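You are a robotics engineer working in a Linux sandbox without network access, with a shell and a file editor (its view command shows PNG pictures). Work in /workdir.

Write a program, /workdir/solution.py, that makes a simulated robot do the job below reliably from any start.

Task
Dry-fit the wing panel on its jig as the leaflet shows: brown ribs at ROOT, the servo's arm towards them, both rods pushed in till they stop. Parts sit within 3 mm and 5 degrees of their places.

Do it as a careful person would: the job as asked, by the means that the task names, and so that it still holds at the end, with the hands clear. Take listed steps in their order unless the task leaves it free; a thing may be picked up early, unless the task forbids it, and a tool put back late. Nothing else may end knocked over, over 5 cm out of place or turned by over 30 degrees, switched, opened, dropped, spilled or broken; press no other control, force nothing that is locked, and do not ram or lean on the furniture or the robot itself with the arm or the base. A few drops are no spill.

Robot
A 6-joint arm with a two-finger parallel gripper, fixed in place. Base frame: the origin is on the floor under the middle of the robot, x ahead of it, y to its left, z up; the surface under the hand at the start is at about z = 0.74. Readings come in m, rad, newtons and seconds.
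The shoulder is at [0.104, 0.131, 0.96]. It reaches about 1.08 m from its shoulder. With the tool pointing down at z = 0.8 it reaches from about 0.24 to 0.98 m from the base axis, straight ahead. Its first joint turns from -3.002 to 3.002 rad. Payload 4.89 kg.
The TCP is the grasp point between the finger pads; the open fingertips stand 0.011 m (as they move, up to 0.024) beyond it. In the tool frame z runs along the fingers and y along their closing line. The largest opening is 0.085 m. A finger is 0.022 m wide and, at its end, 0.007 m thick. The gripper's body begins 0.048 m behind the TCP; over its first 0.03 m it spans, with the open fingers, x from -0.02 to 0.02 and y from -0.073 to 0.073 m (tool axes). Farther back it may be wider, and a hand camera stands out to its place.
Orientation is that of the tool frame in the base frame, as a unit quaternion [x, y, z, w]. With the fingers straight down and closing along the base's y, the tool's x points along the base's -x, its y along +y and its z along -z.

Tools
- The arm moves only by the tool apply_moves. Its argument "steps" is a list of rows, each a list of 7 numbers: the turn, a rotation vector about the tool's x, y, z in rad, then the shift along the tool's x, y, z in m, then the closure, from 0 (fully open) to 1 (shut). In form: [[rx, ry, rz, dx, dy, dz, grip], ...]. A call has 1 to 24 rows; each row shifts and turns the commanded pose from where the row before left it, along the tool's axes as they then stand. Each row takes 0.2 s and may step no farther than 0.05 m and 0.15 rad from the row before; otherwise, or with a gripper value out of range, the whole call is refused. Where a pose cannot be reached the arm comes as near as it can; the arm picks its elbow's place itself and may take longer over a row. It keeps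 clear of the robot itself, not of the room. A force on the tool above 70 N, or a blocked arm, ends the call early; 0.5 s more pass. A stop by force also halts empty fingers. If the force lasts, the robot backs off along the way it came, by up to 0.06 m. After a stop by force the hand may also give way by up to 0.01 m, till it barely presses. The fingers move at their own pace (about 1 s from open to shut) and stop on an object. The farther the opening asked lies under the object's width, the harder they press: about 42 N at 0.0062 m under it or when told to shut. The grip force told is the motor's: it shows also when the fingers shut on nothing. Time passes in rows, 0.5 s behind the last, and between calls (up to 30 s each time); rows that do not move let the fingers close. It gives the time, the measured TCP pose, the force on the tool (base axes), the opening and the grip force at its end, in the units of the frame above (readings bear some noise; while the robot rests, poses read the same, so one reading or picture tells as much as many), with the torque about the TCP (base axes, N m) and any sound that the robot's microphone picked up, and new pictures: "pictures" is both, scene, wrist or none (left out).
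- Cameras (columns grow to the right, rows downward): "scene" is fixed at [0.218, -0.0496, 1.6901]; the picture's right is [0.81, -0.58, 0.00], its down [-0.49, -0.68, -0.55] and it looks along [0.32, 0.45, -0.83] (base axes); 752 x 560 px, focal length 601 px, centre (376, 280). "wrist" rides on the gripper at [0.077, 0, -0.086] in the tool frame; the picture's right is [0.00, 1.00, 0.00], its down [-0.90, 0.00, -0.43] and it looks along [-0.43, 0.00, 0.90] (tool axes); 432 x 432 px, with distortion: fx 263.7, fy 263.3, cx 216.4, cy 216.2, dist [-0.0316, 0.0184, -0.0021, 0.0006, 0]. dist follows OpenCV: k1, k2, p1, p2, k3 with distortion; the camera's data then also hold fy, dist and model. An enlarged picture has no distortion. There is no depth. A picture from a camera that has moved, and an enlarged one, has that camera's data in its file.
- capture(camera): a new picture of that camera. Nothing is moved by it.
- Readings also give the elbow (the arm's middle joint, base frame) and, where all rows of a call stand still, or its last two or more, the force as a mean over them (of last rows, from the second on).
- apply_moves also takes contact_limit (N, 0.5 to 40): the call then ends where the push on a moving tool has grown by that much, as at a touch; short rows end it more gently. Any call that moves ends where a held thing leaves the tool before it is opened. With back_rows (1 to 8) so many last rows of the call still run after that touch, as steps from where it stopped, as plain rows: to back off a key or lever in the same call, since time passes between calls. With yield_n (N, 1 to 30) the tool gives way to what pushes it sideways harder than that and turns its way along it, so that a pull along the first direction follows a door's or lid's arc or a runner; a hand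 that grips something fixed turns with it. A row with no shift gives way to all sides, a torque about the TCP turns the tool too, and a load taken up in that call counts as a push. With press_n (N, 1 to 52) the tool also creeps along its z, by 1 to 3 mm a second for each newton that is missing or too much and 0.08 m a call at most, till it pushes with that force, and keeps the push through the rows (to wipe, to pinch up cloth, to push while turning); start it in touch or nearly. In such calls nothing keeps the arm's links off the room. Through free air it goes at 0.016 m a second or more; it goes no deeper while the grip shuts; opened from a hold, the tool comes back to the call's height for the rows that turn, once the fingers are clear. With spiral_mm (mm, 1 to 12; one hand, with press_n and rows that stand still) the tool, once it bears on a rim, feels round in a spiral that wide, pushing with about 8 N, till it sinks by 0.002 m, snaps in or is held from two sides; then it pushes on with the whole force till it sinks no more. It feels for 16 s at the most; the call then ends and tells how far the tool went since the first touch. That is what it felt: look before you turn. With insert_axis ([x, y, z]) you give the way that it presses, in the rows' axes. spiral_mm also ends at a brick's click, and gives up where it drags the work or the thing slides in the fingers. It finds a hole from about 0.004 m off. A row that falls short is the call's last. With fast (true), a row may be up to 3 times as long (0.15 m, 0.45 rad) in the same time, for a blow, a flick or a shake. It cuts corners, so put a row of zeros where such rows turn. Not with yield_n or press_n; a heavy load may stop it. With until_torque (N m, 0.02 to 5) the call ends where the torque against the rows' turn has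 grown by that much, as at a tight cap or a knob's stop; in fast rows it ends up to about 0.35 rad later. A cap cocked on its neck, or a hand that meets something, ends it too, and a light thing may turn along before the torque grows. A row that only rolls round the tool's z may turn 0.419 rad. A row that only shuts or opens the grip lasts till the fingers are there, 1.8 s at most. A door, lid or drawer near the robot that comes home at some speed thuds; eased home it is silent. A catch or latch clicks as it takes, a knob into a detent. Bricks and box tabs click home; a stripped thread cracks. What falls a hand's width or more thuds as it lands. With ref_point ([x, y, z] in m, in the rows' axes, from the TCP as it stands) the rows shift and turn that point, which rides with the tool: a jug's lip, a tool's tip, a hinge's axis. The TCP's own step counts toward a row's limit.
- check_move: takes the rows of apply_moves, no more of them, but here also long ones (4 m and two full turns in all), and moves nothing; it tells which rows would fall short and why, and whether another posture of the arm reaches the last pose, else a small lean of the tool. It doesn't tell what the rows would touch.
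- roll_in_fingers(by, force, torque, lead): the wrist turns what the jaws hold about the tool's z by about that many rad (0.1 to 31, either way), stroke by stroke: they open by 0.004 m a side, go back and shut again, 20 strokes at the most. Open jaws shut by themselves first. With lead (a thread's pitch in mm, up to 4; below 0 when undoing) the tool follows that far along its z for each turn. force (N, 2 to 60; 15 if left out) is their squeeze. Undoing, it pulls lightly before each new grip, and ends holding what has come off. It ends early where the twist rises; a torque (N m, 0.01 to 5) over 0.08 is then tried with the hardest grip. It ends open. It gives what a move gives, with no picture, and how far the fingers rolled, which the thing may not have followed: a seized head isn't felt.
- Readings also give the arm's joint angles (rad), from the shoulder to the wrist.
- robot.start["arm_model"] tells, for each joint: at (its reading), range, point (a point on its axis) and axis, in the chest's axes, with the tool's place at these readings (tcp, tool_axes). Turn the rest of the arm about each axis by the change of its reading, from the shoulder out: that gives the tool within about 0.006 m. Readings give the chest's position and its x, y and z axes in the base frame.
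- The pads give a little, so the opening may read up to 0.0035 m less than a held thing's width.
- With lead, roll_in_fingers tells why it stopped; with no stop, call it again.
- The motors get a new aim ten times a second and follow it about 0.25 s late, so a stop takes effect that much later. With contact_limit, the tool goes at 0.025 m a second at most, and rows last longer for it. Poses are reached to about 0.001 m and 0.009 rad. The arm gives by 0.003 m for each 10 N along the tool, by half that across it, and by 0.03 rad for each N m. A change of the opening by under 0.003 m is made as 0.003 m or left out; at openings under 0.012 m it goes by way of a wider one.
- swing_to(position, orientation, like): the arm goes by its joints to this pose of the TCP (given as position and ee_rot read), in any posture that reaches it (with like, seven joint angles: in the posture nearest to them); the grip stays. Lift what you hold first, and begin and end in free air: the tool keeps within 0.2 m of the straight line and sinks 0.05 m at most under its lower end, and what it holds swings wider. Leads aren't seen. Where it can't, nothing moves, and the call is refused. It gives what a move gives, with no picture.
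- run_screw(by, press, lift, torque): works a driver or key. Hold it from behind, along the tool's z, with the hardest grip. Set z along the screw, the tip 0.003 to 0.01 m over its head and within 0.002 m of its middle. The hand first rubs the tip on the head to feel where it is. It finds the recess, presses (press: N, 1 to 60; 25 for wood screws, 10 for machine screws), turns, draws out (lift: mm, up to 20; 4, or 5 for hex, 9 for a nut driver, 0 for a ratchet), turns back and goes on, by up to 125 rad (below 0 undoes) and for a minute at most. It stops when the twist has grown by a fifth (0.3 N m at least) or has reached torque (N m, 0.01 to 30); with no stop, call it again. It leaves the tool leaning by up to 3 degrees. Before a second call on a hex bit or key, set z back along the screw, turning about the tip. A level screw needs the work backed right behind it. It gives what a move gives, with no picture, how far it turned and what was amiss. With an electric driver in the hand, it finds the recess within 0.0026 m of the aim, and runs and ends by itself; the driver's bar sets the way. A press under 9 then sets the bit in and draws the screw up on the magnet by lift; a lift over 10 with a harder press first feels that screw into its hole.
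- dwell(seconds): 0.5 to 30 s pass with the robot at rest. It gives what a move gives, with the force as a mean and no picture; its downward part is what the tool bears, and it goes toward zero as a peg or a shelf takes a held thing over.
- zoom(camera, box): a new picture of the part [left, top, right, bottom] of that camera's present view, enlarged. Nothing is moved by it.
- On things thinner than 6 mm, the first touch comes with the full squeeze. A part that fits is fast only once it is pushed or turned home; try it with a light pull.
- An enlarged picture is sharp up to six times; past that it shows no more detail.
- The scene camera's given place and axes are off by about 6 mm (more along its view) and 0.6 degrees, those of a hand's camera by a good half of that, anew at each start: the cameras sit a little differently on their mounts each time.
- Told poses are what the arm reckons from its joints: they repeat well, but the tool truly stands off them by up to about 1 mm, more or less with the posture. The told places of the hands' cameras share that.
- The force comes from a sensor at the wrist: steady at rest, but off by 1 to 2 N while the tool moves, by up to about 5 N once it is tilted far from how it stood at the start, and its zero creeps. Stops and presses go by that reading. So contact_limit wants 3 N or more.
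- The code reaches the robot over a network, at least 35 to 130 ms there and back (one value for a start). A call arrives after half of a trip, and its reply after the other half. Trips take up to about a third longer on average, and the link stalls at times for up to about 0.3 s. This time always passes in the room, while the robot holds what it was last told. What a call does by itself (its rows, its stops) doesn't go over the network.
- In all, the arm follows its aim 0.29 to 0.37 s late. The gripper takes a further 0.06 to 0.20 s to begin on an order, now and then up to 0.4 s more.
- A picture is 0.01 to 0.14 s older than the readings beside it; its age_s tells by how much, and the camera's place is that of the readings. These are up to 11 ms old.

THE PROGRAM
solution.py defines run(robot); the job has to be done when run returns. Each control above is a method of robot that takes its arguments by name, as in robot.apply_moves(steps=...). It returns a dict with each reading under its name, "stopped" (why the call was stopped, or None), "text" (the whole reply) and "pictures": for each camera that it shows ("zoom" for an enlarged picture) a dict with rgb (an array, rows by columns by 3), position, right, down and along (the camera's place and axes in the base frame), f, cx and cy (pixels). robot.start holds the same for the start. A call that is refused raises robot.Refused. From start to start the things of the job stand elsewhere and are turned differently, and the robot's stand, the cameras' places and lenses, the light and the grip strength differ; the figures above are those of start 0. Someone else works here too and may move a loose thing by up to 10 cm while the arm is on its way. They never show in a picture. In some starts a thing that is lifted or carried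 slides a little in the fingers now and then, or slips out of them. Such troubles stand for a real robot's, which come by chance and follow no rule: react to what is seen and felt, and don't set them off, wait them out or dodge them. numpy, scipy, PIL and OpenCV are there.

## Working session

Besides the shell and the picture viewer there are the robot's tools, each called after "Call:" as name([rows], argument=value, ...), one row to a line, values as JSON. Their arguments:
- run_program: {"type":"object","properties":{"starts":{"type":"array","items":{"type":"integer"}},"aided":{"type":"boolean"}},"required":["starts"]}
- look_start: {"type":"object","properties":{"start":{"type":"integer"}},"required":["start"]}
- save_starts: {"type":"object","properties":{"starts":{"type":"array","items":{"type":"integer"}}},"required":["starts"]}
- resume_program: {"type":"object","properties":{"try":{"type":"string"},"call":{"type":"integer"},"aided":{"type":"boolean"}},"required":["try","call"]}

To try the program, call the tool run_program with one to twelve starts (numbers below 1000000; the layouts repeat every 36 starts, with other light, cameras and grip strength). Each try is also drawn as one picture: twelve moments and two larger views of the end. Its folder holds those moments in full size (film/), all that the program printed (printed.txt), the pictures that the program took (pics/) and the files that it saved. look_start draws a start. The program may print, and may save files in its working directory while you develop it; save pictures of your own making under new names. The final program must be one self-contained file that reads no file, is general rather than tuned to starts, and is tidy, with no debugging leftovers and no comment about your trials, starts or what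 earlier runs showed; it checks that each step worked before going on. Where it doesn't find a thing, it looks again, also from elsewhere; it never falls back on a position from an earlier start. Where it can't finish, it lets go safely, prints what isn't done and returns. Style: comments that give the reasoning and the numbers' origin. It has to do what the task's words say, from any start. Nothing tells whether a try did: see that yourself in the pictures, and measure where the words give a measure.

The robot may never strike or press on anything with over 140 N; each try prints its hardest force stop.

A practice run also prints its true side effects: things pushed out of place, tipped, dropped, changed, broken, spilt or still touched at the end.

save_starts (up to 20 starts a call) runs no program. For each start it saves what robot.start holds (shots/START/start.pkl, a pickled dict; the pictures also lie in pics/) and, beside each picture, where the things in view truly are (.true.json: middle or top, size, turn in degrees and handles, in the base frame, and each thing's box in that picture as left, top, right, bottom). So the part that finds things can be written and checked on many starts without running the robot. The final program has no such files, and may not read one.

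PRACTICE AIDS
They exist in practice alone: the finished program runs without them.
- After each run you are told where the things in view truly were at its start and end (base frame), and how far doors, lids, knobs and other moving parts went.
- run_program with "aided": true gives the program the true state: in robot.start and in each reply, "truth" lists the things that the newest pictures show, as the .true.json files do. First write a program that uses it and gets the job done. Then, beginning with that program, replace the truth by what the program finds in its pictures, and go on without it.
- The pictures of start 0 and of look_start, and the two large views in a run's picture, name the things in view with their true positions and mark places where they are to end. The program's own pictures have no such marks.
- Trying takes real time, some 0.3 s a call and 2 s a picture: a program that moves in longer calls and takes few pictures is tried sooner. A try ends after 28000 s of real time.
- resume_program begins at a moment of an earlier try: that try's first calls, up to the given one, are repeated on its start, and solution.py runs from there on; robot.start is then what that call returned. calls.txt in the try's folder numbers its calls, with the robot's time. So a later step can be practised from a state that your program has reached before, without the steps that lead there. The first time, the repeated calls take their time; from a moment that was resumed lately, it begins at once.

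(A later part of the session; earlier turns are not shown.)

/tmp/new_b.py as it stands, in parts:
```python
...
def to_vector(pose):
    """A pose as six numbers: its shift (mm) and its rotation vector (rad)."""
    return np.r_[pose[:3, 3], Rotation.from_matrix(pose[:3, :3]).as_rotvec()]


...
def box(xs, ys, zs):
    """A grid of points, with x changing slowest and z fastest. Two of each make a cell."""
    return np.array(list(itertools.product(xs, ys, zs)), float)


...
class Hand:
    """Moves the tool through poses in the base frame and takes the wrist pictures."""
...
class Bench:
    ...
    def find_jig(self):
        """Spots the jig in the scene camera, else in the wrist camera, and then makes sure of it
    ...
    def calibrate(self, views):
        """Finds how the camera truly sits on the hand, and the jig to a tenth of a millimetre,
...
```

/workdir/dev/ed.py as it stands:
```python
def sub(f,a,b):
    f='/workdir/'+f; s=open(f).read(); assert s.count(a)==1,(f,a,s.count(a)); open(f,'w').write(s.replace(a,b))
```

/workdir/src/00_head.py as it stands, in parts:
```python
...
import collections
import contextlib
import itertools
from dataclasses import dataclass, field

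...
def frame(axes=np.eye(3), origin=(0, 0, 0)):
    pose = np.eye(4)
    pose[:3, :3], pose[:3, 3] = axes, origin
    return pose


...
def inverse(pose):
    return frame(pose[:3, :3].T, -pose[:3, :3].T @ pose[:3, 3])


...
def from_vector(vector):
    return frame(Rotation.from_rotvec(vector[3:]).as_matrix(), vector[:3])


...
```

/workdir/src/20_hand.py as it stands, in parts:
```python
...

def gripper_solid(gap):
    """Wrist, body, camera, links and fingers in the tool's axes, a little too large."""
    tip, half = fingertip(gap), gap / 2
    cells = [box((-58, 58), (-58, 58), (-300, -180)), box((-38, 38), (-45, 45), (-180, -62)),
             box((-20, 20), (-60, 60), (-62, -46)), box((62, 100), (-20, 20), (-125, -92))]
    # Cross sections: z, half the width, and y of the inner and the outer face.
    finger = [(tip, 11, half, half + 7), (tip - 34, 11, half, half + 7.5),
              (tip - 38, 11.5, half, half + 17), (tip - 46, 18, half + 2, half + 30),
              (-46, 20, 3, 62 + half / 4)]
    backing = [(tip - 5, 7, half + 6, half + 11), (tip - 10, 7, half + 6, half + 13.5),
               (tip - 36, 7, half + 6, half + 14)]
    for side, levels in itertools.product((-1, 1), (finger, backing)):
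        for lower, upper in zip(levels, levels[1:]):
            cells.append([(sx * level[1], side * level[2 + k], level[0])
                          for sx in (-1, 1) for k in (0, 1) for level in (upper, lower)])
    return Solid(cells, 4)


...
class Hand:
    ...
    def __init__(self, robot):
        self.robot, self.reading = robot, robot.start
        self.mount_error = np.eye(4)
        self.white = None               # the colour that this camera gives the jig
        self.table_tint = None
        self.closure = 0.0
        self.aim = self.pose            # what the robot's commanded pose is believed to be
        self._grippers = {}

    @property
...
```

Call:
run_program(starts=[18,19,20,21,22,23], aided=false)

```text
start 18: the program ran to its end; ended at 1229 s after 736 calls; force stops 0; side effects: none; picture: runs/063_start18/film.png
truly, at the start (base frame, m): tip plate middle [0.619, 0.672, 0.766], turned -90.0 degrees; pale rib middle [0.619, 0.817, 0.762], turned -90.0 degrees; pale rib middle [0.619, 0.788, 0.762], turned -90.0 degrees; pale rib middle [0.619, 0.73, 0.762], turned -90.0 degrees; pale rib middle [0.619, 0.701, 0.762], turned -90.0 degrees; pale rib middle [0.619, 0.614, 0.762], turned -90.0 degrees; root rib middle [0.619, 0.759, 0.762], turned -90.0 degrees; root rib middle [0.619, 0.643, 0.762], turned -90.0 degrees; slotted spar middle [0.676, 0.168, 0.754], turned 4.0 degrees; slotted spar middle [0.694, 0.117, 0.759], turned 0.0 degrees; leading edge strip middle [0.694, 0.086, 0.76], turned 0.0 degrees; trailing edge strip middle [0.694, 0.055, 0.758], turned 0.0 degrees; top spar middle [0.694, 0.024, 0.755], turned 0.0 degrees; top spar middle [0.624, -0.053, 0.743], turned 15.0 degrees; wing joiner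 rod middle [0.767, 0.275, 0.764], turned -90.0 degrees; locating rod middle [0.801, 0.275, 0.763], turned -90.0 degrees
truly, at the end (base frame, m): tip plate middle [0.625, 0.534, 0.776], turned -90.0 degrees; pale rib middle [0.626, 0.49, 0.772], turned -90.0 degrees; pale rib middle [0.626, 0.446, 0.772], turned -90.0 degrees; pale rib middle [0.626, 0.402, 0.772], turned -90.0 degrees; pale rib middle [0.625, 0.358, 0.772], turned -90.0 degrees; pale rib middle [0.625, 0.315, 0.772], turned -90.0 degrees; root rib middle [0.625, 0.271, 0.772], turned -90.0 degrees; root rib middle [0.625, 0.227, 0.772], turned -90.0 degrees; slotted spar middle [0.593, 0.381, 0.765], turned 90.0 degrees; slotted spar middle [0.653, 0.381, 0.765], turned 90.0 degrees; leading edge strip middle [0.548, 0.381, 0.766], turned -90.0 degrees; trailing edge strip middle [0.702, 0.381, 0.764], turned -90.0 degrees; top spar middle [0.593, 0.375, 0.782], turned -90.0 degrees; top spar middle [0.653, 0.376, 0.777], turned -90.0 degrees; wing joiner rod middle [0.606, 0.247, 0.77], turned 90.0 degrees; locating rod middle [0.67, 0.248, 0.767], turned 90.0 degrees
Trying again: the slotted spar is not between the fingers.
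The wing panel is dry-fitted.

start 19: the program ran to its end; ended at 1157 s after 735 calls; force stops 0; side effects: none; picture: runs/063_start19/film.png
truly, at the start (base frame, m): tip plate middle [0.569, 0.621, 0.766], turned -90.0 degrees; pale rib middle [0.569, 0.766, 0.762], turned -90.0 degrees; pale rib middle [0.569, 0.737, 0.762], turned -90.0 degrees; pale rib middle [0.569, 0.679, 0.762], turned -90.0 degrees; pale rib middle [0.569, 0.65, 0.762], turned -90.0 degrees; pale rib middle [0.569, 0.563, 0.762], turned -90.0 degrees; root rib middle [0.569, 0.708, 0.762], turned -90.0 degrees; root rib middle [0.569, 0.592, 0.762], turned -90.0 degrees; slotted spar middle [0.661, 0.119, 0.754], turned -3.0 degrees; slotted spar middle [0.644, 0.067, 0.759], turned 0.0 degrees; leading edge strip middle [0.715, -0.116, 0.748], turned 3.0 degrees; trailing edge strip middle [0.644, 0.005, 0.758], turned 0.0 degrees; top spar middle [0.644, -0.026, 0.755], turned 0.0 degrees; top spar middle [0.644, -0.057, 0.755], turned 0.0 degrees; wing joiner rod middle [0.717, 0.225, 0.764], turned -90.0 degrees; locating rod middle [0.751, 0.225, 0.763], turned -90.0 degrees
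truly, at the end (base frame, m): tip plate middle [0.576, 0.484, 0.776], turned -90.0 degrees; pale rib middle [0.575, 0.44, 0.772], turned -90.0 degrees; pale rib middle [0.575, 0.396, 0.772], turned -90.0 degrees; pale rib middle [0.575, 0.352, 0.772], turned -90.0 degrees; pale rib middle [0.575, 0.308, 0.772], turned -90.0 degrees; pale rib middle [0.575, 0.264, 0.772], turned -90.0 degrees; root rib middle [0.575, 0.22, 0.772], turned -90.0 degrees; root rib middle [0.575, 0.176, 0.772], turned -90.0 degrees; slotted spar middle [0.543, 0.33, 0.765], turned 90.0 degrees; slotted spar middle [0.603, 0.33, 0.765], turned 90.0 degrees; leading edge strip middle [0.498, 0.33, 0.766], turned -90.0 degrees; trailing edge strip middle [0.652, 0.33, 0.764], turned -90.0 degrees; top spar middle [0.543, 0.326, 0.782], turned -90.0 degrees; top spar middle [0.603, 0.326, 0.777], turned -90.0 degrees; wing joiner rod middle [0.556, 0.197, 0.77], turned 90.0 degrees; locating rod middle [0.62, 0.198, 0.767], turned 90.0 degrees
Trying again: the servo is no longer where it was.
The wing panel is dry-fitted.

start 20: the program ran to its end; ended at 32 s after 31 calls; force stops 0; side effects: none; picture: runs/063_start20/film.png
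truly, at the start (base frame, m): tip plate middle [0.569, 0.671, 0.766], turned -90.0 degrees; pale rib middle [0.569, 0.816, 0.762], turned -90.0 degrees; pale rib middle [0.569, 0.787, 0.762], turned -90.0 degrees; pale rib middle [0.569, 0.729, 0.762], turned -90.0 degrees; pale rib middle [0.569, 0.7, 0.762], turned -90.0 degrees; pale rib middle [0.569, 0.613, 0.762], turned -90.0 degrees; root rib middle [0.569, 0.758, 0.762], turned -90.0 degrees; root rib middle [0.569, 0.642, 0.762], turned -90.0 degrees; slotted spar middle [0.637, 0.177, 0.747], turned 1.0 degrees; slotted spar middle [0.63, 0.131, 0.759], turned -2.0 degrees; leading edge strip middle [0.644, 0.086, 0.76], turned 0.0 degrees; trailing edge strip middle [0.644, 0.055, 0.758], turned 0.0 degrees; top spar middle [0.644, 0.024, 0.755], turned 0.0 degrees; top spar middle [0.723, -0.064, 0.743], turned -179.0 degrees; wing joiner rod middle [0.717, 0.275, 0.764], turned -90.0 degrees; locating rod middle [0.751, 0.275, 0.763], turned -90.0 degrees
truly, at the end (base frame, m): tip plate middle [0.569, 0.671, 0.766], turned -90.0 degrees; pale rib middle [0.569, 0.816, 0.762], turned -90.0 degrees; pale rib middle [0.569, 0.787, 0.762], turned -90.0 degrees; pale rib middle [0.569, 0.729, 0.762], turned -90.0 degrees; pale rib middle [0.569, 0.7, 0.762], turned -90.0 degrees; pale rib middle [0.569, 0.613, 0.762], turned -90.0 degrees; root rib middle [0.569, 0.758, 0.762], turned -90.0 degrees; root rib middle [0.569, 0.642, 0.762], turned -90.0 degrees; slotted spar middle [0.637, 0.177, 0.747], turned 1.0 degrees; slotted spar middle [0.63, 0.131, 0.759], turned -2.0 degrees; leading edge strip middle [0.644, 0.086, 0.76], turned 0.0 degrees; trailing edge strip middle [0.644, 0.055, 0.758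], turned 0.0 degrees; top spar middle [0.644, 0.024, 0.755], turned 0.0 degrees; top spar middle [0.723, -0.064, 0.743], turned -179.0 degrees; wing joiner rod middle [0.717, 0.275, 0.764], turned -90.0 degrees; locating rod middle [0.751, 0.275, 0.763], turned -90.0 degrees
Stopped: the jig's lines don't agree between the views. Not fitted: slotted spar, slotted spar, leading edge strip, trailing edge strip, servo tray, servo, brown rib, brown rib, pale rib, pale rib, pale rib, pale rib, pale rib, tip plate, top spar, top spar, black rod, steel rod.

start 21: the program ran to its end; ended at 1115 s after 725 calls; force stops 0; side effects: none; picture: runs/063_start21/film.png
truly, at the start (base frame, m): tip plate middle [0.569, 0.572, 0.766], turned -90.0 degrees; pale rib middle [0.569, 0.717, 0.762], turned -90.0 degrees; pale rib middle [0.569, 0.688, 0.762], turned -90.0 degrees; pale rib middle [0.569, 0.63, 0.762], turned -90.0 degrees; pale rib middle [0.569, 0.601, 0.762], turned -90.0 degrees; pale rib middle [0.569, 0.514, 0.762], turned -90.0 degrees; root rib middle [0.569, 0.659, 0.762], turned -90.0 degrees; root rib middle [0.569, 0.543, 0.762], turned -90.0 degrees; slotted spar middle [0.631, 0.038, 0.759], turned 4.0 degrees; slotted spar middle [0.71, -0.127, 0.756], turned -180.0 degrees; leading edge strip middle [0.644, -0.014, 0.76], turned 0.0 degrees; trailing edge strip middle [0.644, -0.045, 0.758], turned 0.0 degrees; top spar middle [0.58, -0.169, 0.743], turned -177.0 degrees; top spar middle [0.644, -0.091, 0.755], turned 2.0 degrees; wing joiner rod middle [0.717, 0.175, 0.764], turned -90.0 degrees; locating rod middle [0.751, 0.175, 0.763], turned -90.0 degrees
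truly, at the end (base frame, m): tip plate middle [0.575, 0.434, 0.776], turned -90.0 degrees; pale rib middle [0.575, 0.39, 0.772], turned -90.0 degrees; pale rib middle [0.575, 0.346, 0.772], turned -90.0 degrees; pale rib middle [0.576, 0.302, 0.772], turned -90.0 degrees; pale rib middle [0.576, 0.258, 0.772], turned -90.0 degrees; pale rib middle [0.576, 0.215, 0.772], turned -90.0 degrees; root rib middle [0.576, 0.171, 0.772], turned -90.0 degrees; root rib middle [0.576, 0.127, 0.772], turned -90.0 degrees; slotted spar middle [0.543, 0.281, 0.765], turned 90.0 degrees; slotted spar middle [0.603, 0.281, 0.765], turned -90.0 degrees; leading edge strip middle [0.498, 0.281, 0.766], turned -90.0 degrees; trailing edge strip middle [0.653, 0.281, 0.764], turned -90.0 degrees; top spar middle [0.603, 0.275, 0.777], turned 90.0 degrees; top spar middle [0.543, 0.276, 0.782], turned -90.0 degrees; wing joiner rod middle [0.558, 0.148, 0.77], turned 90.0 degrees; locating rod middle [0.621, 0.148, 0.767], turned 90.0 degrees
The wing panel is dry-fitted.

start 22: the program ran to its end; ended at 1302 s after 777 calls; force stops 0; side effects: none; picture: runs/063_start22/film.png
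truly, at the start (base frame, m): tip plate middle [0.069, 0.806, 0.766], turned -45.0 degrees; pale rib middle [-0.034, 0.909, 0.762], turned -45.0 degrees; pale rib middle [-0.013, 0.888, 0.762], turned -45.0 degrees; pale rib middle [0.028, 0.847, 0.762], turned -45.0 degrees; pale rib middle [0.048, 0.827, 0.762], turned -45.0 degrees; pale rib middle [0.11, 0.765, 0.762], turned -45.0 degrees; root rib middle [0.007, 0.868, 0.762], turned -45.0 degrees; root rib middle [0.089, 0.786, 0.762], turned -45.0 degrees; slotted spar middle [0.48, 0.493, 0.759], turned 45.0 degrees; slotted spar middle [0.514, 0.467, 0.759], turned 45.0 degrees; leading edge strip middle [0.536, 0.445, 0.76], turned 45.0 degrees; trailing edge strip middle [0.558, 0.424, 0.758], turned 45.0 degrees; top spar middle [0.535, 0.241, 0.743], turned -135.0 degrees; top spar middle [0.624, 0.359, 0.743], turned 45.0 degrees; wing joiner rod middle [0.454, 0.631, 0.764], turned -45.0 degrees; locating rod middle [0.478, 0.655, 0.763], turned -45.0 degrees
truly, at the end (base frame, m): tip plate middle [0.171, 0.714, 0.776], turned -45.0 degrees; pale rib middle [0.202, 0.683, 0.772], turned -45.0 degrees; pale rib middle [0.233, 0.652, 0.772], turned -45.0 degrees; pale rib middle [0.264, 0.621, 0.772], turned -45.0 degrees; pale rib middle [0.295, 0.59, 0.772], turned -45.0 degrees; pale rib middle [0.326, 0.559, 0.772], turned -45.0 degrees; root rib middle [0.357, 0.527, 0.772], turned -45.0 degrees; root rib middle [0.389, 0.497, 0.772], turned -45.0 degrees; slotted spar middle [0.257, 0.582, 0.765], turned 135.0 degrees; slotted spar middle [0.299, 0.625, 0.765], turned 135.0 degrees; leading edge strip middle [0.225, 0.55, 0.766], turned -45.0 degrees; trailing edge strip middle [0.334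, 0.66, 0.764], turned -45.0 degrees; top spar middle [0.26, 0.579, 0.782], turned -45.0 degrees; top spar middle [0.303, 0.621, 0.777], turned -45.0 degrees; wing joiner rod middle [0.36, 0.498, 0.77], turned 135.0 degrees; locating rod middle [0.405, 0.543, 0.767], turned 135.0 degrees
Trying again: the top spar is no longer where it was.
The wing panel is dry-fitted.

start 23: the program ran to its end; ended at 33 s after 31 calls; force stops 0; side effects: none; picture: runs/063_start23/film.png
truly, at the start (base frame, m): tip plate middle [0.569, 0.572, 0.766], turned -90.0 degrees; pale rib middle [0.569, 0.717, 0.762], turned -90.0 degrees; pale rib middle [0.569, 0.688, 0.762], turned -90.0 degrees; pale rib middle [0.569, 0.63, 0.762], turned -90.0 degrees; pale rib middle [0.569, 0.601, 0.762], turned -90.0 degrees; pale rib middle [0.569, 0.514, 0.762], turned -90.0 degrees; root rib middle [0.569, 0.659, 0.762], turned -90.0 degrees; root rib middle [0.569, 0.543, 0.762], turned -90.0 degrees; slotted spar middle [0.716, 0.039, 0.756], turned -2.0 degrees; slotted spar middle [0.677, -0.143, 0.747], turned -1.0 degrees; leading edge strip middle [0.644, -0.014, 0.76], turned 0.0 degrees; trailing edge strip middle [0.644, -0.045, 0.758], turned 0.0 degrees; top spar middle [0.644, -0.076, 0.755], turned 0.0 degrees; top spar middle [0.644, -0.107, 0.755], turned 0.0 degrees; wing joiner rod middle [0.717, 0.175, 0.764], turned -90.0 degrees; locating rod middle [0.751, 0.175, 0.763], turned -90.0 degrees
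truly, at the end (base frame, m): tip plate middle [0.569, 0.572, 0.766], turned -90.0 degrees; pale rib middle [0.569, 0.717, 0.762], turned -90.0 degrees; pale rib middle [0.569, 0.688, 0.762], turned -90.0 degrees; pale rib middle [0.569, 0.63, 0.762], turned -90.0 degrees; pale rib middle [0.569, 0.601, 0.762], turned -90.0 degrees; pale rib middle [0.569, 0.514, 0.762], turned -90.0 degrees; root rib middle [0.569, 0.659, 0.762], turned -90.0 degrees; root rib middle [0.569, 0.543, 0.762], turned -90.0 degrees; slotted spar middle [0.716, 0.039, 0.756], turned -2.0 degrees; slotted spar middle [0.677, -0.143, 0.747], turned -1.0 degrees; leading edge strip middle [0.644, -0.014, 0.76], turned 0.0 degrees; trailing edge strip middle [0.644, -0.045, 0.758], turned 0.0 degrees; top spar middle [0.644, -0.076, 0.755], turned 0.0 degrees; top spar middle [0.644, -0.107, 0.755], turned 0.0 degrees; wing joiner rod middle [0.717, 0.175, 0.764], turned -90.0 degrees; locating rod middle [0.751, 0.175, 0.763], turned -90.0 degrees
Stopped: the jig's lines don't agree between the views. Not fitted: slotted spar, slotted spar, leading edge strip, trailing edge strip, servo tray, servo, brown rib, brown rib, pale rib, pale rib, pale rib, pale rib, pale rib, tip plate, top spar, top spar, black rod, steel rod.
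```

```bash
cd /workdir; ls runs/063_start20 runs/063_start20/pics runs/063_start23/pics; cat runs/063_start20/calls.txt | cut -c1-150; cat runs/063_start20/pics/$(ls runs/063_start20/pics | grep json | head -1)
```

```text
runs/063_start20:
calls.txt
film
film.png
pics
printed.txt
solution.py

runs/063_start20/pics:
000_scene.json
000_scene.png
000_wrist.json
000_wrist.png
001_scene.json
001_scene.png
002_wrist.json
002_wrist.png
004_wrist.json
004_wrist.png
005_zoom.json
005_zoom.png
006_zoom.json
006_zoom.png
009_wrist.json
009_wrist.png
010_zoom.json
010_zoom.png
012_wrist.json
012_wrist.png
013_zoom.json
013_zoom.png
016_wrist.json
016_wrist.png
017_zoom.json
017_zoom.png
019_wrist.json
019_wrist.png
020_zoom.json
020_zoom.png
023_wrist.json
023_wrist.png
024_zoom.json
024_zoom.png
027_wrist.json
027_wrist.png
028_zoom.json
028_zoom.png
030_wrist.json
030_wrist.png
031_zoom.json
031_zoom.png
034_wrist.json
034_wrist.png
035_zoom.json
035_zoom.png

runs/063_start23/pics:
000_scene.json
000_scene.png
000_wrist.json
000_wrist.png
001_scene.json
001_scene.png
002_wrist.json
002_wrist.png
004_wrist.json
004_wrist.png
005_zoom.json
005_zoom.png
006_zoom.json
006_zoom.png
009_wrist.json
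009_wrist.png
010_zoom.json
010_zoom.png
012_wrist.json
012_wrist.png
013_zoom.json
013_zoom.png
016_wrist.json
016_wrist.png
017_zoom.json
017_zoom.png
019_wrist.json
019_wrist.png
020_zoom.json
020_zoom.png
023_wrist.json
023_wrist.png
024_zoom.json
024_zoom.png
027_wrist.json
027_wrist.png
028_zoom.json
028_zoom.png
030_wrist.json
030_wrist.png
031_zoom.json
031_zoom.png
034_wrist.json
034_wrist.png
035_zoom.json
035_zoom.png
1 0.2 s capture
2 0.3 s capture
3 3.2 s apply_moves
4 3.2 s capture
5 3.4 s zoom
6 3.4 s zoom
7 6.3 s apply_moves
8 6.4 s capture
9 6.4 s zoom
10 8.6 s apply_moves
11 8.7 s capture
12 8.8 s zoom
13 11.4 s apply_moves
14 11.5 s capture
15 11.5 s zoom
16 15.1 s apply_moves
17 15.1 s capture
18 15.2 s zoom
19 18.0 s apply_moves
20 18.1 s capture
21 18.1 s zoom
22 23.3 s apply_moves
23 23.3 s capture
24 23.4 s zoom
25 27.5 s apply_moves
26 27.5 s capture
27 27.6 s zoom
28 30.3 s apply_moves
29 30.4 s capture
30 30.4 s zoom
31 31.5 s apply_moves
{"position": [0.1412, -0.3485, 1.4372], "right": [0.811, -0.585, 0.0], "down": [-0.352, -0.4881, -0.7986], "along": [0.4672, 0.6477, -0.6018], "f": 649.5, "cx": 376.0, "cy": 280.0, "age_s": 0.061}
```

View /workdir/runs/063_start20/film.png

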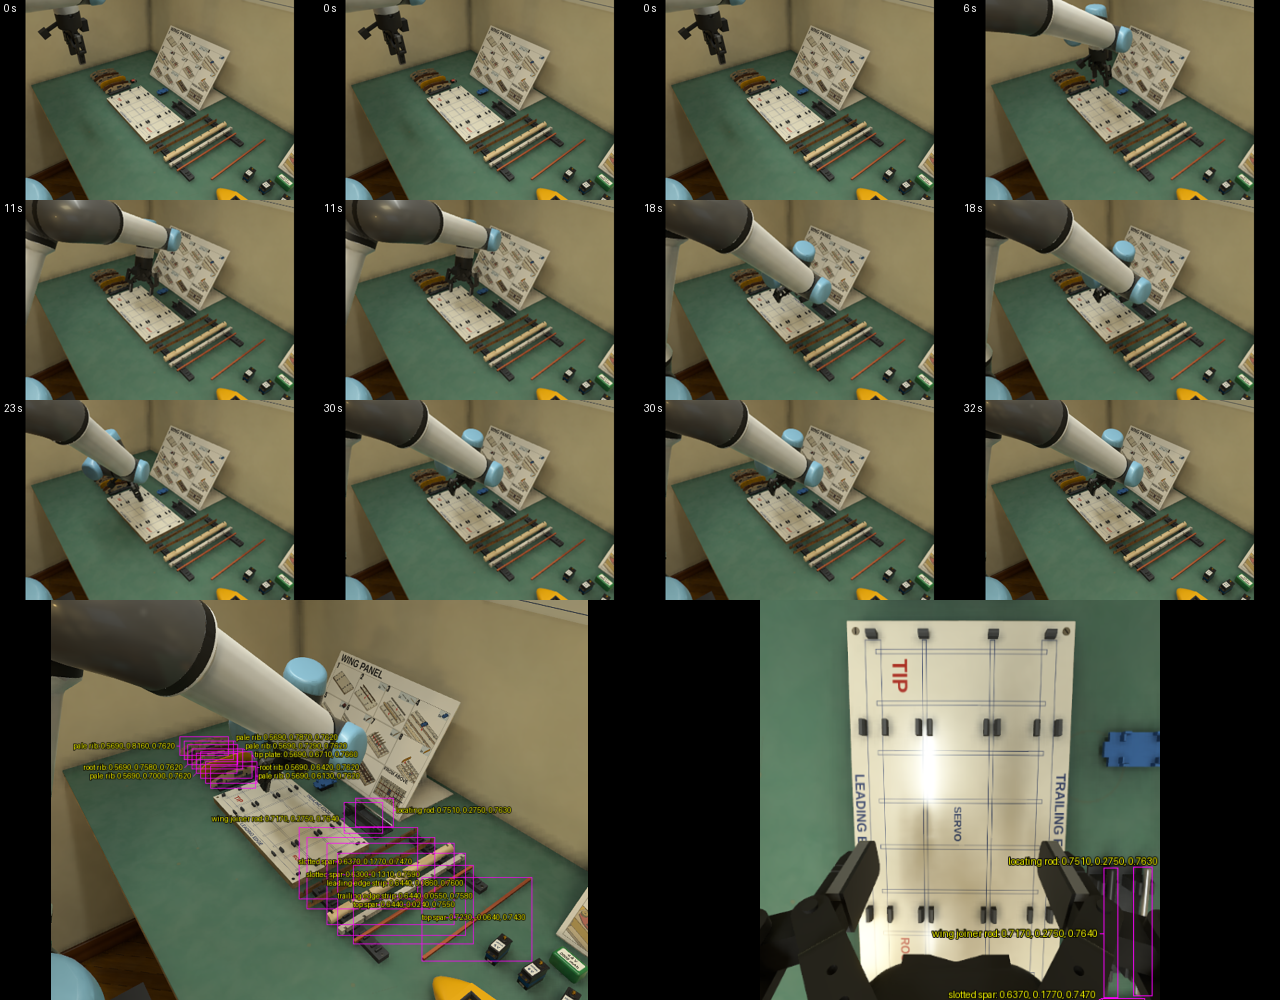

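```bash
cd /workdir; ls dev; cat runs/063_start20/pics/005_zoom.json; echo; cat runs/063_start20/pics/004_wrist.json; echo; cat > dev/o_cal.py <<'E'
"""Replays find_jig + calibrate on the pictures of a try. usage: o_cal.py <run dirs>"""
import sys,glob,json,numpy as np,os,importlib.util,time
from PIL import Image
src=''.join(open(f).read() for f in sorted(glob.glob('/workdir/src/[0-9]*.py')))
import types; S=types.ModuleType('S'); sys.modules['S']=S
np.set_printoptions(precision=2,suppress=True,linewidth=200)
S.debug=lambda *a:print('  ',*[('%.2f'%x if isinstance(x,float) else x) for x in a]); exec(compile(src,'src','exec'),S.__dict__)
def load(f):
    d=json.load(open(f[:-4]+'.json')); d['rgb']=np.array(Image.open(f).convert('RGB')); return d
class Rep:
    def __init__(s,d):
        s.fs=[f for f in sorted(glob.glob(d+'/pics/*.png'),key=lambda f:int(f.split('/')[-1].split('_')[0])) if not f.split('/')[-1].startswith('000')]
        s.start=dict(position=[.6,0,1.],ee_rot=[0,1,0,0],finger_gap=.0852,force=[0,0,0])
    def capture(s,camera):
        while camera not in s.fs[0].split('/')[-1]: s.fs.pop(0)
        return dict(pictures={camera:load(s.fs.pop(0))})
    def zoom(s,camera,box): return dict(pictures=dict(zoom=load(s.fs.pop(0))))
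S.Bench.go=lambda *a,**k:None
def bench(d): return S.Bench(S.Hand(Rep(d)))
if __name__=='__main__':
    fj=S.fit_jig
    def loud(pose,pictures,*a,**k):
        r=fj(pose,pictures,*a,**k); print('      fit',len(pictures),S.to_vector(r[0])*[1,1,1,57.3,57.3,57.3],'%.2f'%r[1],S.to_vector(pictures[0].owner.mount_error)*[1,1,1,57.3,57.3,57.3]); return r
    if '-v' in sys.argv: S.fit_jig=loud
    for d in [a for a in sys.argv[1:] if a[0]!='-']:
        print(d); b=bench(d)
        try: b.calibrate(b.find_jig())
        except S.Trouble as e: print('   TROUBLE',e)
E
python3 dev/o_cal.py -v runs/063_start20 runs/063_start23 runs/063_start21
```

```text
ba0.py
ba1.py
build.sh
dbg.py
drop.py
drop.txt
ed.py
flip.py
he0.pkl
he007.pkl
lg.sh
lib0.py
lint.py
meas.py
meas2.py
mk_bench.py
mode.txt
mont.py
o_bench.py
o_col.py
o_face.py
o_fall.py
o_flat.py
o_grip.py
o_jig.py
o_ov.py
o_rod.py
o_search.py
o_servo.py
o_slide.py
o_te.py
o_top.py
off.py
pp.py
reach.py
resume.txt
ribs.py
strip.py
sum.py
t_base.py
t_ins.py
t_look.py
t_noise.py
t_reach.py
t_roll.py
t_scene.py
t_survey.py
{"position": [0.4566, 0.3676, 1.1661], "right": [-0.0007, 1.0, 0.0008], "down": [0.9024, 0.0003, 0.4308], "along": [0.4308, 0.0011, -0.9024], "f": 520.5, "cx": 389.0, "cy": 367.2, "age_s": 0.038}
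{"position": [0.4567, 0.3676, 1.1661], "right": [-0.0008, 1.0, 0.0008], "down": [0.9024, 0.0003, 0.4308], "along": [0.4308, 0.0011, -0.9024], "f": 263.7, "cx": 216.4, "cy": 216.2, "fy": 263.3, "dist": [-0.0316, 0.0184, -0.0021, 0.0006, 0], "model": "radial", "age_s": 0.054}
runs/063_start20
      fit 3 [579.31 379.39 751.37   0.22   0.12   0.11] 0.78 [ 0.  0.  0. -0. -0. -0.]
      fit 3 [ 579.45  379.41  751.37   -0.13    0.29 -179.87] 0.63 [ 0. -0.  0. -0. -0. -0.]
   jig [579.31 379.39 751.37   0.     0.     0.  ] 0.78
      fit 5 [579.33 378.7  751.49   0.01   0.1    0.06] 0.83 [ 0.65 -0.07  0.13 -0.01 -0.17 -0.05]
      fit 7 [576.42 376.06 753.2   -0.01   0.08  -0.03] 0.84 [-1.89 -1.81 -2.8   0.   -0.2   0.03]
      fit 9 [575.52 377.48 754.38  -0.03   0.04   0.2 ] 0.84 [-0.55 -2.15 -4.22 -0.   -0.15 -0.19]
      fit 11 [576.95 378.06 754.88   0.01  -0.01  -0.54] 0.81 [ 0.46 -0.37 -4.21  0.04 -0.33  0.52]
      fit 13 [576.23 378.56 756.01   0.1   -0.03  -0.3 ] 0.74 [ 0.87 -0.78 -5.25  0.01 -0.27  0.3 ]
      fit 15 [575.16 379.75 758.13   0.    -0.02   0.14] 0.83 [ 1.38 -1.11 -7.78 -0.04 -0.1  -0.13]
      fit 17 [575.16 379.75 758.13   0.    -0.02   0.14] 0.00 [ 1.38 -1.11 -7.78 -0.04 -0.1  -0.13]
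      fit 19 [575.16 379.75 758.13   0.    -0.02   0.14] 0.00 [ 1.38 -1.11 -7.78 -0.04 -0.1  -0.13]
   calibrate [575.16 379.75 758.13   0.    -0.     0.  ] 0.00 [ 1.38 -1.11 -7.78 -0.67 -1.79 -2.33]
   TROUBLE the jig's lines don't agree between the views
runs/063_start23
      fit 3 [580.2  276.17 751.66  -0.02  -0.09   0.17] 0.69 [-0. -0.  0. -0. -0. -0.]
      fit 3 [ 580.19  276.18  751.67    0.31   -0.05 -179.83] 0.57 [-0. -0.  0.  0. -0. -0.]
   jig [580.2  276.17 751.66  -0.    -0.     0.  ] 0.69
      fit 5 [579.67 276.68 751.6    0.02   0.04   0.17] 0.75 [-0.51  0.51  0.17  0.14  0.12  0.05]
      fit 7 [576.34 274.84 752.74   0.04   0.05   0.05] 0.78 [-2.25 -1.9  -2.42  0.15  0.09  0.16]
      fit 9 [575.57 277.01 754.3    0.03   0.06   0.27] 0.79 [-0.24 -1.74 -4.09  0.18  0.15 -0.06]
      fit 11 [577.14 278.22 755.85   0.05  -0.03  -0.65] 0.76 [ 1.79  0.38 -5.03  0.18 -0.13  0.83]
      fit 13 [577.04 278.17 757.38   0.12  -0.05  -0.35] 0.70 [ 1.44  0.36 -6.38  0.09 -0.03  0.57]
      fit 15 [576.58 278.07 757.04   0.13  -0.09  -0.66] 0.70 [ 2.68 -0.17 -6.14  0.1  -0.27  0.83]
      fit 17 [575.31 279.61 758.51   0.03  -0.08  -0.16] 0.77 [ 3.2  -0.43 -8.12  0.14 -0.04  0.35]
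      fit 19 [575.31 279.61 758.51   0.03  -0.08  -0.16] 0.00 [ 3.2  -0.43 -8.12  0.14 -0.04  0.35]
   calibrate [575.31 279.61 758.51   0.    -0.    -0.  ] 0.00 [ 3.2  -0.43 -8.12  2.42 -0.74  6.08]
   TROUBLE the jig's lines don't agree between the views
runs/063_start21
      fit 3 [569.66 280.98 757.7    0.2    0.34   0.08] 0.73 [ 0. -0.  0. -0. -0. -0.]
      fit 3 [ 569.75  280.98  757.7    -0.4     0.3  -179.9 ] 0.60 [ 0. -0.  0.  0. -0. -0.]
   jig [569.66 280.98 757.7    0.     0.01   0.  ] 0.73
      fit 5 [570.53 280.58 757.95   0.09   0.22   0.08] 0.78 [ 0.36 -0.91 -0.16 -0.25 -0.1  -0.03]
      fit 7 [573.52 281.17 757.84   0.03   0.22   0.28] 0.80 [ 0.84  1.65  1.26 -0.26 -0.04 -0.25]
      fit 9 [574.42 279.19 756.62   0.03   0.19   0.12] 0.81 [-1.02  1.82  2.62 -0.28 -0.09 -0.1 ]
      fit 11 [574.11 279.45 757.1   -0.05   0.16   0.22] 0.82 [-0.81  1.63  1.97 -0.3  -0.07 -0.21]
      fit 13 [574.11 279.42 757.49  -0.08   0.09   0.27] 0.81 [-0.93  1.61  1.52 -0.33 -0.05 -0.25]
      fit 15 [574.01 279.45 757.34  -0.11   0.08   0.22] 0.82 [-0.68  1.64  1.69 -0.3  -0.09 -0.21]
      fit 17 [573.98 279.34 757.4   -0.08   0.02   0.23] 0.81 [-0.67  1.48  1.63 -0.33 -0.11 -0.22]
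      fit 19 [573.95 279.38 757.46  -0.08   0.01   0.28] 0.81 [-0.69  1.58  1.56 -0.32 -0.09 -0.27]
   calibrate [573.95 279.38 757.46  -0.     0.     0.  ] 0.81 [-0.69  1.58  1.56 -5.5  -1.56 -4.64]
   white [201.15 186.92 160.49] [200.99 186.92 160.15] [-0.31 -0.05 -0.66]
```

```bash
cd /workdir; grep -h "^calibrate" runs/*/log.txt | awk '{print}' | sed 's/calibrate//' | sort -u | cut -c1-140 | awk 'NR%2==0' | head -50; for d in runs/054* runs/062* runs/063*; do echo -n "$d $(ls $d/pics 2>/dev/null| wc -l); "; done; nproc; grep -n "gripper(" src/*.py | cut -c1-150
```

```text
 [573.04 329.37 753.88  -0.     0.    -0.  ] 0.60 [-0.5  -0.42 -0.12 -2.06  2.15  0.8 ]
 [573.33 330.09 756.86  -0.     0.     0.  ] 0.63 [ 0.24  1.03 -3.03 -2.27  3.19 -5.98]
 [573.39 330.21 757.22  -0.     0.    -0.  ] 0.65 [ 0.43  1.32 -3.22 -2.05  2.44 -2.22]
 [573.48 330.2  757.39  -0.     0.     0.  ] 0.65 [ 0.13  1.24 -3.22 -2.61  3.44 -3.51]
 [573.87 379.64 757.36  -0.     0.    -0.  ] 0.69 [ 0.97 -0.76 -0.86  4.7   9.36  1.55]
 [574.   429.52 757.37  -0.     0.     0.  ] 0.68 [-4.51 -1.02  2.51 -1.25  9.7  -4.81]
 [574.25 329.88 757.79  -0.    -0.     0.  ] 0.67 [-0.83  1.79  6.54 -4.51  6.86 -4.13]
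 [574.4  379.79 758.14  -0.     0.    -0.  ] 0.81 [-0.11 -1.6  -1.36 -5.65  2.65 -1.14]
 [574.41 379.84 757.48  -0.     0.    -0.  ] 0.80 [ 0.07 -1.56 -0.72 -4.86  2.17 -0.21]
 [574.52 379.4  757.26  -0.     0.     0.  ] 0.81 [ 0.34  1.   -0.74  0.98  2.34  2.75]
 [574.55 379.77 757.92   0.     0.     0.  ] 0.80 [-0.44 -1.47 -1.11 -5.33  3.65 -2.86]
 [574.57 429.97 758.06  -0.    -0.     0.  ] 0.72 [ 3.68  0.08 -4.38  1.3   3.81  2.64]
 [574.58 379.71 757.58  -0.     0.    -0.  ] 0.80 [-0.31 -1.62 -0.76 -5.31  2.77 -1.12]
 [574.58 430.06 757.74  -0.     0.     0.  ] 0.69 [ 3.57 -0.25 -4.05  0.44  4.37  1.4 ]
 [574.6  379.75 757.52  -0.     0.    -0.  ] 0.81 [-0.33 -1.72 -0.7  -5.62  2.89 -0.86]
 [574.6  380.29 758.29   0.    -0.    -0.  ] 0.74 [ 2.13 -1.6  -3.96 -5.98  3.42 -4.79]
 [574.62 329.04 755.07  -0.     0.    -0.  ] 0.64 [-0.85  1.46 -0.65 -2.32  1.94  1.85]
 [574.64 379.72 757.83   0.     0.    -0.  ] 0.79 [-0.43 -1.63 -0.98 -5.91  3.28 -1.13]
 [574.76 379.85 757.81   0.     0.    -0.  ] 0.77 [-1.11  0.24 10.    2.11  6.41  3.71]
 [574.79 380.47 757.85   0.    -0.    -0.  ] 0.70 [-1.71 -2.1  -0.27  0.88 -0.7  -1.6 ]
 [574.84 380.47 757.84   0.    -0.    -0.  ] 0.71 [-1.64 -2.   -0.2   1.01 -0.67 -3.63]
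 [574.85 380.49 757.86   0.    -0.    -0.  ] 0.72 [-1.69 -1.93 -0.22  1.24 -0.41 -3.44]
 [574.93 380.45 757.52  -0.    -0.     0.  ] 0.80 [-1.05 -0.65  3.41  0.58  6.7  -7.65]
 [574.97 379.5  757.82  -0.     0.    -0.  ] 0.77 [-2.56  1.1  -0.97  3.03 -2.8  -1.68]
 [575.03 380.17 757.72  -0.    -0.    -0.  ] 0.78 [ 1.5   0.77  5.01 -4.36 -2.49 -0.88]
 [575.04 380.03 757.65  -0.    -0.     0.  ] 0.80 [-2.78  0.64  0.13 -1.1  -2.39 -6.53]
 [575.1  279.55 757.93   0.     0.     0.  ] 0.76 [ 0.53 -4.61  5.2  -8.86  7.23 -2.84]
 [575.17 430.01 757.61  -0.    -0.     0.01] 0.81 [-1.58 -2.55 -6.32 -3.78 -1.2  -7.72]
 [575.2  330.79 758.     0.     0.    -0.  ] 0.75 [-0.85 -0.57 -1.65  0.71  1.85  1.1 ]
 [575.21 330.79 758.07   0.     0.    -0.  ] 0.75 [-0.8  -0.58 -1.73  0.58  1.68  1.54]
 [575.23 425.61 756.97   0.     0.     0.  ] 0.68 [-1.17  0.58 -3.05  2.09  5.28  0.34]
 [575.34 379.78 758.13   0.    -0.    -0.  ] 0.75 [ 0.38 -3.29 -1.09  2.16 -3.61  2.18]
 [575.47 380.63 757.91   0.    -0.     0.  ] 0.74 [ 1.74  2.42  0.78 -0.82  1.54  2.91]
 [576.03 279.92 757.93   0.    -0.     0.  ] 0.75 [-1.29  0.09 -1.85  1.54  1.95  0.07]
 [576.11 329.92 758.2   -0.    -0.    -0.  ] 0.73 [ -2.12   2.28   0.25 -11.66  -1.8    4.76]
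 [576.18 330.07 758.5   -0.    -0.    -0.  ] 0.74 [ -2.27   2.68   0.06 -11.07  -0.91   4.45]
 [576.21 329.95 758.38  -0.    -0.    -0.  ] 0.73 [ -2.25   2.57   0.04 -11.32  -1.28   4.81]
 [576.51 425.57 754.04   0.     0.     0.  ] 0.67 [-1.07  0.25  0.09  1.2   4.76  1.48]
 [625.16 129.97 757.81  -0.    -0.     0.  ] 0.71 [ 0.08  0.28  3.69 -6.62 -0.95 -1.45]
 [625.22 129.92 757.75  -0.    -0.     0.  ] 0.71 [ 0.13  0.27  3.73 -6.53 -1.16 -2.02]
 [625.26 379.02 757.35   0.     0.     0.  ] 0.74 [-0.62  1.3   0.59 -5.18  5.12  3.26]
runs/054_start72 778; runs/054_start74 880; runs/054_start76 776; runs/054_start77 652; runs/054_start78 618; runs/054_start81 594; runs/062_start73 798; runs/062_start75 656; runs/062_start79 808; runs/062_start80 770; runs/062_start82 626; runs/062_start83 684; runs/062_start84 682; runs/062_start85 950; runs/062_start86 1090; runs/062_start87 736; runs/062_start88 630; runs/062_start89 682; runs/063_start18 664; runs/063_start19 650; runs/063_start20 46; runs/063_start21 646; runs/063_start22 702; runs/063_start23 46; 2
src/20_hand.py:102:        for solid, pose in [(self.owner.gripper(self.gap), self.hand), *bodies]:
src/20_hand.py:133:    def gripper(self, gap):
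src/50_bench.py:130:        points = np.vstack([hand.gripper(hand.gap).points[::3], load])
src/50_bench.py:296:        gripper, target = self.hand.gripper(FULL_GAP).points, part.middle
src/60_grip.py:83:    gripper = bench.hand.gripper(gap)
src/70_job.py:88:        moving = np.vstack([load, hand.gripper(hand.gap).points])
src/70_job.py:172:                rise = bench.table + 0.5 - carry(tool, hand.gripper(hand.gap).points)[:, 2].min()
src/70_job.py:278:        presses = list(filter(reachable, presses_on(part, hand.gripper(0))))
```

```bash
cd /workdir; python3 - <<'E'
import sys; sys.path.insert(0,'dev')
from ed import sub
sub('src/00_head.py','''import contextlib
''','''import contextlib
import functools
''')
sub('src/20_hand.py','''def gripper_solid(gap):
    """Wrist, body, camera, links and fingers in the tool's axes, a little too large."""
''','''@functools.cache
def gripper_solid(gap, camera):
    """Wrist, body, links, fingers and maybe the camera in the tool's axes, a little too large."""
''')
sub('src/20_hand.py','''             box((-20, 20), (-60, 60), (-62, -46)), box((62, 100), (-20, 20), (-125, -92))]
''','''             box((-20, 20), (-60, 60), (-62, -46))]
    if camera:
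        cells.append(box((62, 100), (-20, 20), (-125, -92)))
''')
sub('src/20_hand.py','''        for solid, pose in [(self.owner.gripper(self.gap), self.hand), *bodies]:''',
'''        # The camera's housing is left out: with its mounting error, the eye may lie inside it.
        for solid, pose in [(self.owner.gripper(self.gap, camera=False), self.hand), *bodies]:''')
sub('src/20_hand.py','''    def gripper(self, gap):
        gap = round(gap)
        if gap not in self._grippers:
            self._grippers[gap] = gripper_solid(gap)
        return self._grippers[gap]
''','''    @staticmethod
    def gripper(gap, camera=True):
        return gripper_solid(round(gap), camera)
''')
sub('src/20_hand.py','''        self._grippers = {}
''','')
E
python3 dev/o_cal.py runs/063_start20 runs/063_start23
cat > dev/o_cal2.py <<'E'
"""Calibration under injected mounting errors."""
import sys; sys.path.insert(0,'/workdir/dev')
from o_cal import *
import o_cal
S.debug=lambda *a:None
seed=int(sys.argv[1]); rng=np.random.default_rng(seed); base=o_cal.load
for d in sys.argv[2:]:
    o_cal.load=base; b=bench(d); t=time.time(); b.calibrate(b.find_jig()); t=time.time()-t; J,M=b.jig,b.hand.mount_error
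    line='%s %.0fs %s %s:'%(d[-7:],t,J[:3,3].round(1),M[:3,3].round(1))
    for k in range(2):
        # true error 1.6 times as wide as the stated one
        T=S.from_vector(rng.normal(size=6)*[2.2,2.2,4.4,.006,.006,.006]*1.6); E=M@S.inverse(T)
        def load(f):
            x=base(f)
            if 'scene' in f: return x
            P=S.frame(np.transpose([x['right'],x['down'],x['along']]),1000*np.array(x['position']))@E
            x['right'],x['down'],x['along']=P[:3,:3].T; x['position']=P[:3,3]/1000; return x
        o_cal.load=load; b=bench(d)
        try:
            b.calibrate(b.find_jig()); e=S.to_vector(S.inverse(J)@b.jig); line+=' | T%s d%.2f/%.2f'%(T[:3,3].round(0),np.linalg.norm(e[:3]),57.3*np.linalg.norm(e[3:]))
        except Exception as e: line+=' | T%s FAIL %s'%(T[:3,3].round(0),e)
    print(line,flush=True)
E
export OMP_NUM_THREADS=1 OPENBLAS_NUM_THREADS=1; (timeout 500 python3 dev/o_cal2.py 1 runs/063* runs/054* > /tmp/c1.txt 2>&1 &  timeout 500 python3 dev/o_cal2.py 2 runs/062* > /tmp/c2.txt 2>&1; wait); cat /tmp/c1.txt /tmp/c2.txt
```

```text
runs/063_start20
   jig [579.31 379.39 751.37   0.     0.     0.  ] 0.78
   calibrate [575.07 379.76 758.13   0.    -0.     0.  ] 0.85 [ 1.36 -1.19 -7.87 -0.78 -1.55 -3.21]
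   white [211.25 203.68 171.78] [211.25 203.52 171.48] [-0.33 -0.06 -0.62]
runs/063_start23
   jig [580.2  276.17 751.66  -0.    -0.     0.  ] 0.69
   calibrate [575.15 279.67 758.23  -0.    -0.    -0.  ] 0.79 [ 3.15 -0.72 -8.06  2.28 -0.1   3.57]
   white [145.39 132.17 111.66] [144.83 131.14 111.66] [-0.33 -0.06 -0.63]
start18 5s [625.1 379.4 758. ] [-1.8 -3.8 -8. ]: | T[1. 3. 2.] d0.00/0.00 | T[-2.  2.  3.] d0.00/0.00
start19 4s [575.3 329.6 757.9] [-1.5 -0.2 -1.3]: | T[-3. -1. -3.] d0.00/0.00 | T[-3. -1.  0.] d0.00/0.00
start20 4s [575.1 379.8 758.1] [ 1.4 -1.2 -7.9]: | T[-10.  -7.  -1.] d0.00/0.00 | T[ 7. -4. -3.] d0.00/0.00
start21 4s [574.  279.4 757.5] [-0.7  1.6  1.6]: | T[-2. -6.  1.] d0.00/0.01 | T[-0. -3. -1.] d0.00/0.00
start22 4s [278.9 604.8 758. ] [-4.2  1.4 -0.8]: | T[2. 3. 2.] d0.00/0.00 | T[ 3. -4.  6.] d0.01/0.01
start23 4s [575.2 279.7 758.2] [ 3.1 -0.7 -8.1]: | T[ 0.  1. -7.] d0.00/0.00 | T[  1.   3. -12.] d0.01/0.03
start72 4s [574.  429.5 757.4] [-4.5 -1.   2.5]: | T[-3.  3.  2.] d0.00/0.00 | T[-0. -2.  5.] d0.00/0.00
start74 4s [575.5 380.6 757.9] [1.7 2.4 0.8]: | T[ 3.  2. -5.] d0.00/0.00 | T[ 3.  1. -1.] d0.00/0.00
start76 5s [576.  279.9 757.9] [-1.3  0.1 -1.8]: | T[ -0.   0. -10.] d0.17/0.03 | T[-0.  2.  9.] d0.00/0.00
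start77 4s [575.3 379.8 758.1] [ 0.4 -3.3 -1.1]: | T[ 6. -0. -5.] d0.00/0.00 | T[ 0.  0. -5.] d0.00/0.00
start78 4s [574.9 380.5 757.5] [-1.1 -0.6  3.4]: | T[  5.  -5. -17.] d0.01/0.01 | T[-4.  2. -6.] d0.00/0.01
start81 4s [574.7 380.6 757.8] [1.1 0.2 0.3]: | T[-1.  1. -1.] d0.00/0.00 | T[ 0. -4. -8.] d0.00/0.00
start73 5s [625.2 130.1 757.7] [ 0.1  2.  -4.4]: | T[ 1. -2. -3.] d0.00/0.00 | T[-1.  3.  2.] d0.00/0.00
start75 4s [575.2 430.  757.6] [-1.6 -2.5 -6.3]: | T[-1. -3.  3.] d0.00/0.00 | T[ 0. -3.  6.] d0.00/0.00
start79 4s [574.9 329.2 758. ] [-2.   1.1  5.4]: | T[-4.  3. 14.] FAIL the jig's lines don't agree between the views | T[3. 0. 8.] d0.00/0.00
start80 4s [575.1 330.2 757.7] [ 0.8 -1.1  2.5]: | T[-1.  3. -8.] d0.00/0.01 | T[-3. -4. -4.] d0.00/0.00
start82 4s [574.6 380.3 758.3] [ 2.1 -1.6 -4. ]: | T[-7.  4.  7.] d0.00/0.00 | T[ 0.  4. 17.] d0.00/0.01
start83 4s [575.2 380.1 757.9] [-0.4  0.5 -2.9]: | T[ 2. -1. -1.] d0.00/0.00 | T[-5. -9.  8.] d0.00/0.00
start84 4s [575.  380.2 757.7] [1.5 0.8 5. ]: | T[-3.  2. -1.] d0.00/0.00 | T[ 1.  1. -2.] d0.00/0.00
start85 4s [574.5 379.4 757.3] [ 0.3  1.  -0.7]: | T[-3. -0. -6.] d0.00/0.00 | T[ 5. -2.  1.] d0.00/0.00
start86 4s [625.  380.1 758.8] [ 2.7 -2.5  2.8]: | T[-2. -2. -5.] d0.00/0.01 | T[1. 3. 5.] d0.00/0.00
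start87 4s [575.  380.  757.6] [-2.8  0.6  0.1]: | T[ 7. -4.  7.] d0.00/0.00 | T[ 3. -1. -7.] d0.00/0.00
start88 4s [575.1 279.5 757.9] [ 0.5 -4.6  5.2]: | T[-3. -0. -1.] d0.00/0.00 | T[-2. -2. -9.] d0.00/0.01
start89 4s [574.3 329.9 757.8] [-0.8  1.8  6.5]: | T[ 5. -3.  4.] d0.00/0.00 | T[ 2. -3. -6.] d0.00/0.00
```

```bash
cd /workdir; cat > /tmp/c3.py <<'E'
import sys; sys.path.insert(0,'/workdir/dev')
from o_cal import *
import o_cal
rng=np.random.default_rng(2); base=o_cal.load
Ts=[S.from_vector(rng.normal(size=6)*[2.2,2.2,4.4,.006,.006,.006]*1.6) for _ in range(5)]; T=Ts[4]; print(S.to_vector(T)*[1,1,1,57,57,57])
d='runs/062_start79'; b=bench(d); b.calibrate(b.find_jig()); M=b.hand.mount_error; E=M@S.inverse(T)
def load(f):
    x=base(f)
    if 'scene' in f: return x
    P=S.frame(np.transpose([x['right'],x['down'],x['along']]),1000*np.array(x['position']))@E
    x['right'],x['down'],x['along']=P[:3,:3].T; x['position']=P[:3,3]/1000; return x
o_cal.load=load
fj=S.fit_jig
def loud(pose,pictures,*a,**k):
    r=fj(pose,pictures,*a,**k); print('      fit',len(pictures),S.to_vector(r[0])*[1,1,1,57.3,57.3,57.3],'%.2f'%r[1],S.to_vector(pictures[0].owner.mount_error)*[1,1,1,57.3,57.3,57.3]); return r
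S.fit_jig=loud
b=bench(d); b.calibrate(b.find_jig())
E
python3 /tmp/c3.py 2>&1 | tail -22
```

```text
[-3.56  2.76 14.48 -0.9  -0.95 -0.82]
   jig [571.98 329.62 762.52  -0.     0.     0.  ] 0.62
   calibrate [574.85 329.21 758.    -0.    -0.     0.01] 0.71 [-2.01  1.13  5.35  0.91  4.09 -1.65]
   white [230.35 218.48 183.98] [229.61 218.06 183.98] [-0.33 -0.06 -0.59]
      fit 3 [560.01 340.46 768.43   1.03   0.78   0.04] 0.62 [ 0. -0.  0. -0. -0. -0.]
      fit 3 [ 559.97  340.46  768.57   -0.93    1.59 -179.98] 0.51 [ 0. -0.  0. -0. -0. -0.]
   jig [560.01 340.46 768.43   0.02   0.01   0.  ] 0.62
      fit 5 [562.98 336.5  769.27   0.07   0.25   0.01] 0.68 [ 3.94 -3.08 -0.39 -0.84 -1.01 -0.44]
      fit 7 [562.52 340.48 765.86   0.01   0.09  -0.36] 0.62 [ 8.02 -5.24  2.78 -0.88 -1.1  -0.1 ]
      fit 9 [564.08 339.19 764.69   0.14   0.24  -1.26] 0.55 [ 7.46 -4.52  4.74 -0.92 -1.37  0.78]
      fit 11 [567.83 337.79 763.92   0.2    0.17  -2.09] 0.54 [ 6.83 -1.55  6.72 -0.97 -1.62  1.56]
      fit 13 [568.38 337.35 762.99   0.3    0.15  -2.5 ] 0.49 [ 6.8  -1.42  7.85 -0.98 -1.76  1.97]
      fit 15 [568.79 336.88 763.3    0.39   0.28  -2.47] 0.46 [ 6.38 -1.25  7.63 -1.03 -1.75  1.93]
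      fit 17 [569.9  336.17 762.11   0.38   0.51  -2.19] 0.42 [ 4.34 -0.59  9.37 -0.99 -1.51  1.68]
      fit 19 [569.87 336.73 762.44   0.39   0.34  -2.01] 0.40 [ 3.63 -0.47  9.17 -0.98 -1.31  1.53]
   calibrate [569.87 336.73 762.44   0.01   0.01  -0.04] 0.40 [  3.63  -0.47   9.17 -17.12 -22.92  26.7 ]
Traceback (most recent call last):
  File "/tmp/c3.py", line 17, in <module>
    b=bench(d); b.calibrate(b.find_jig())
                ~~~~~~~~~~~^^^^^^^^^^^^^^
  File "src", line 1358, in calibrate
S.Trouble: the jig's lines don't agree between the views
```

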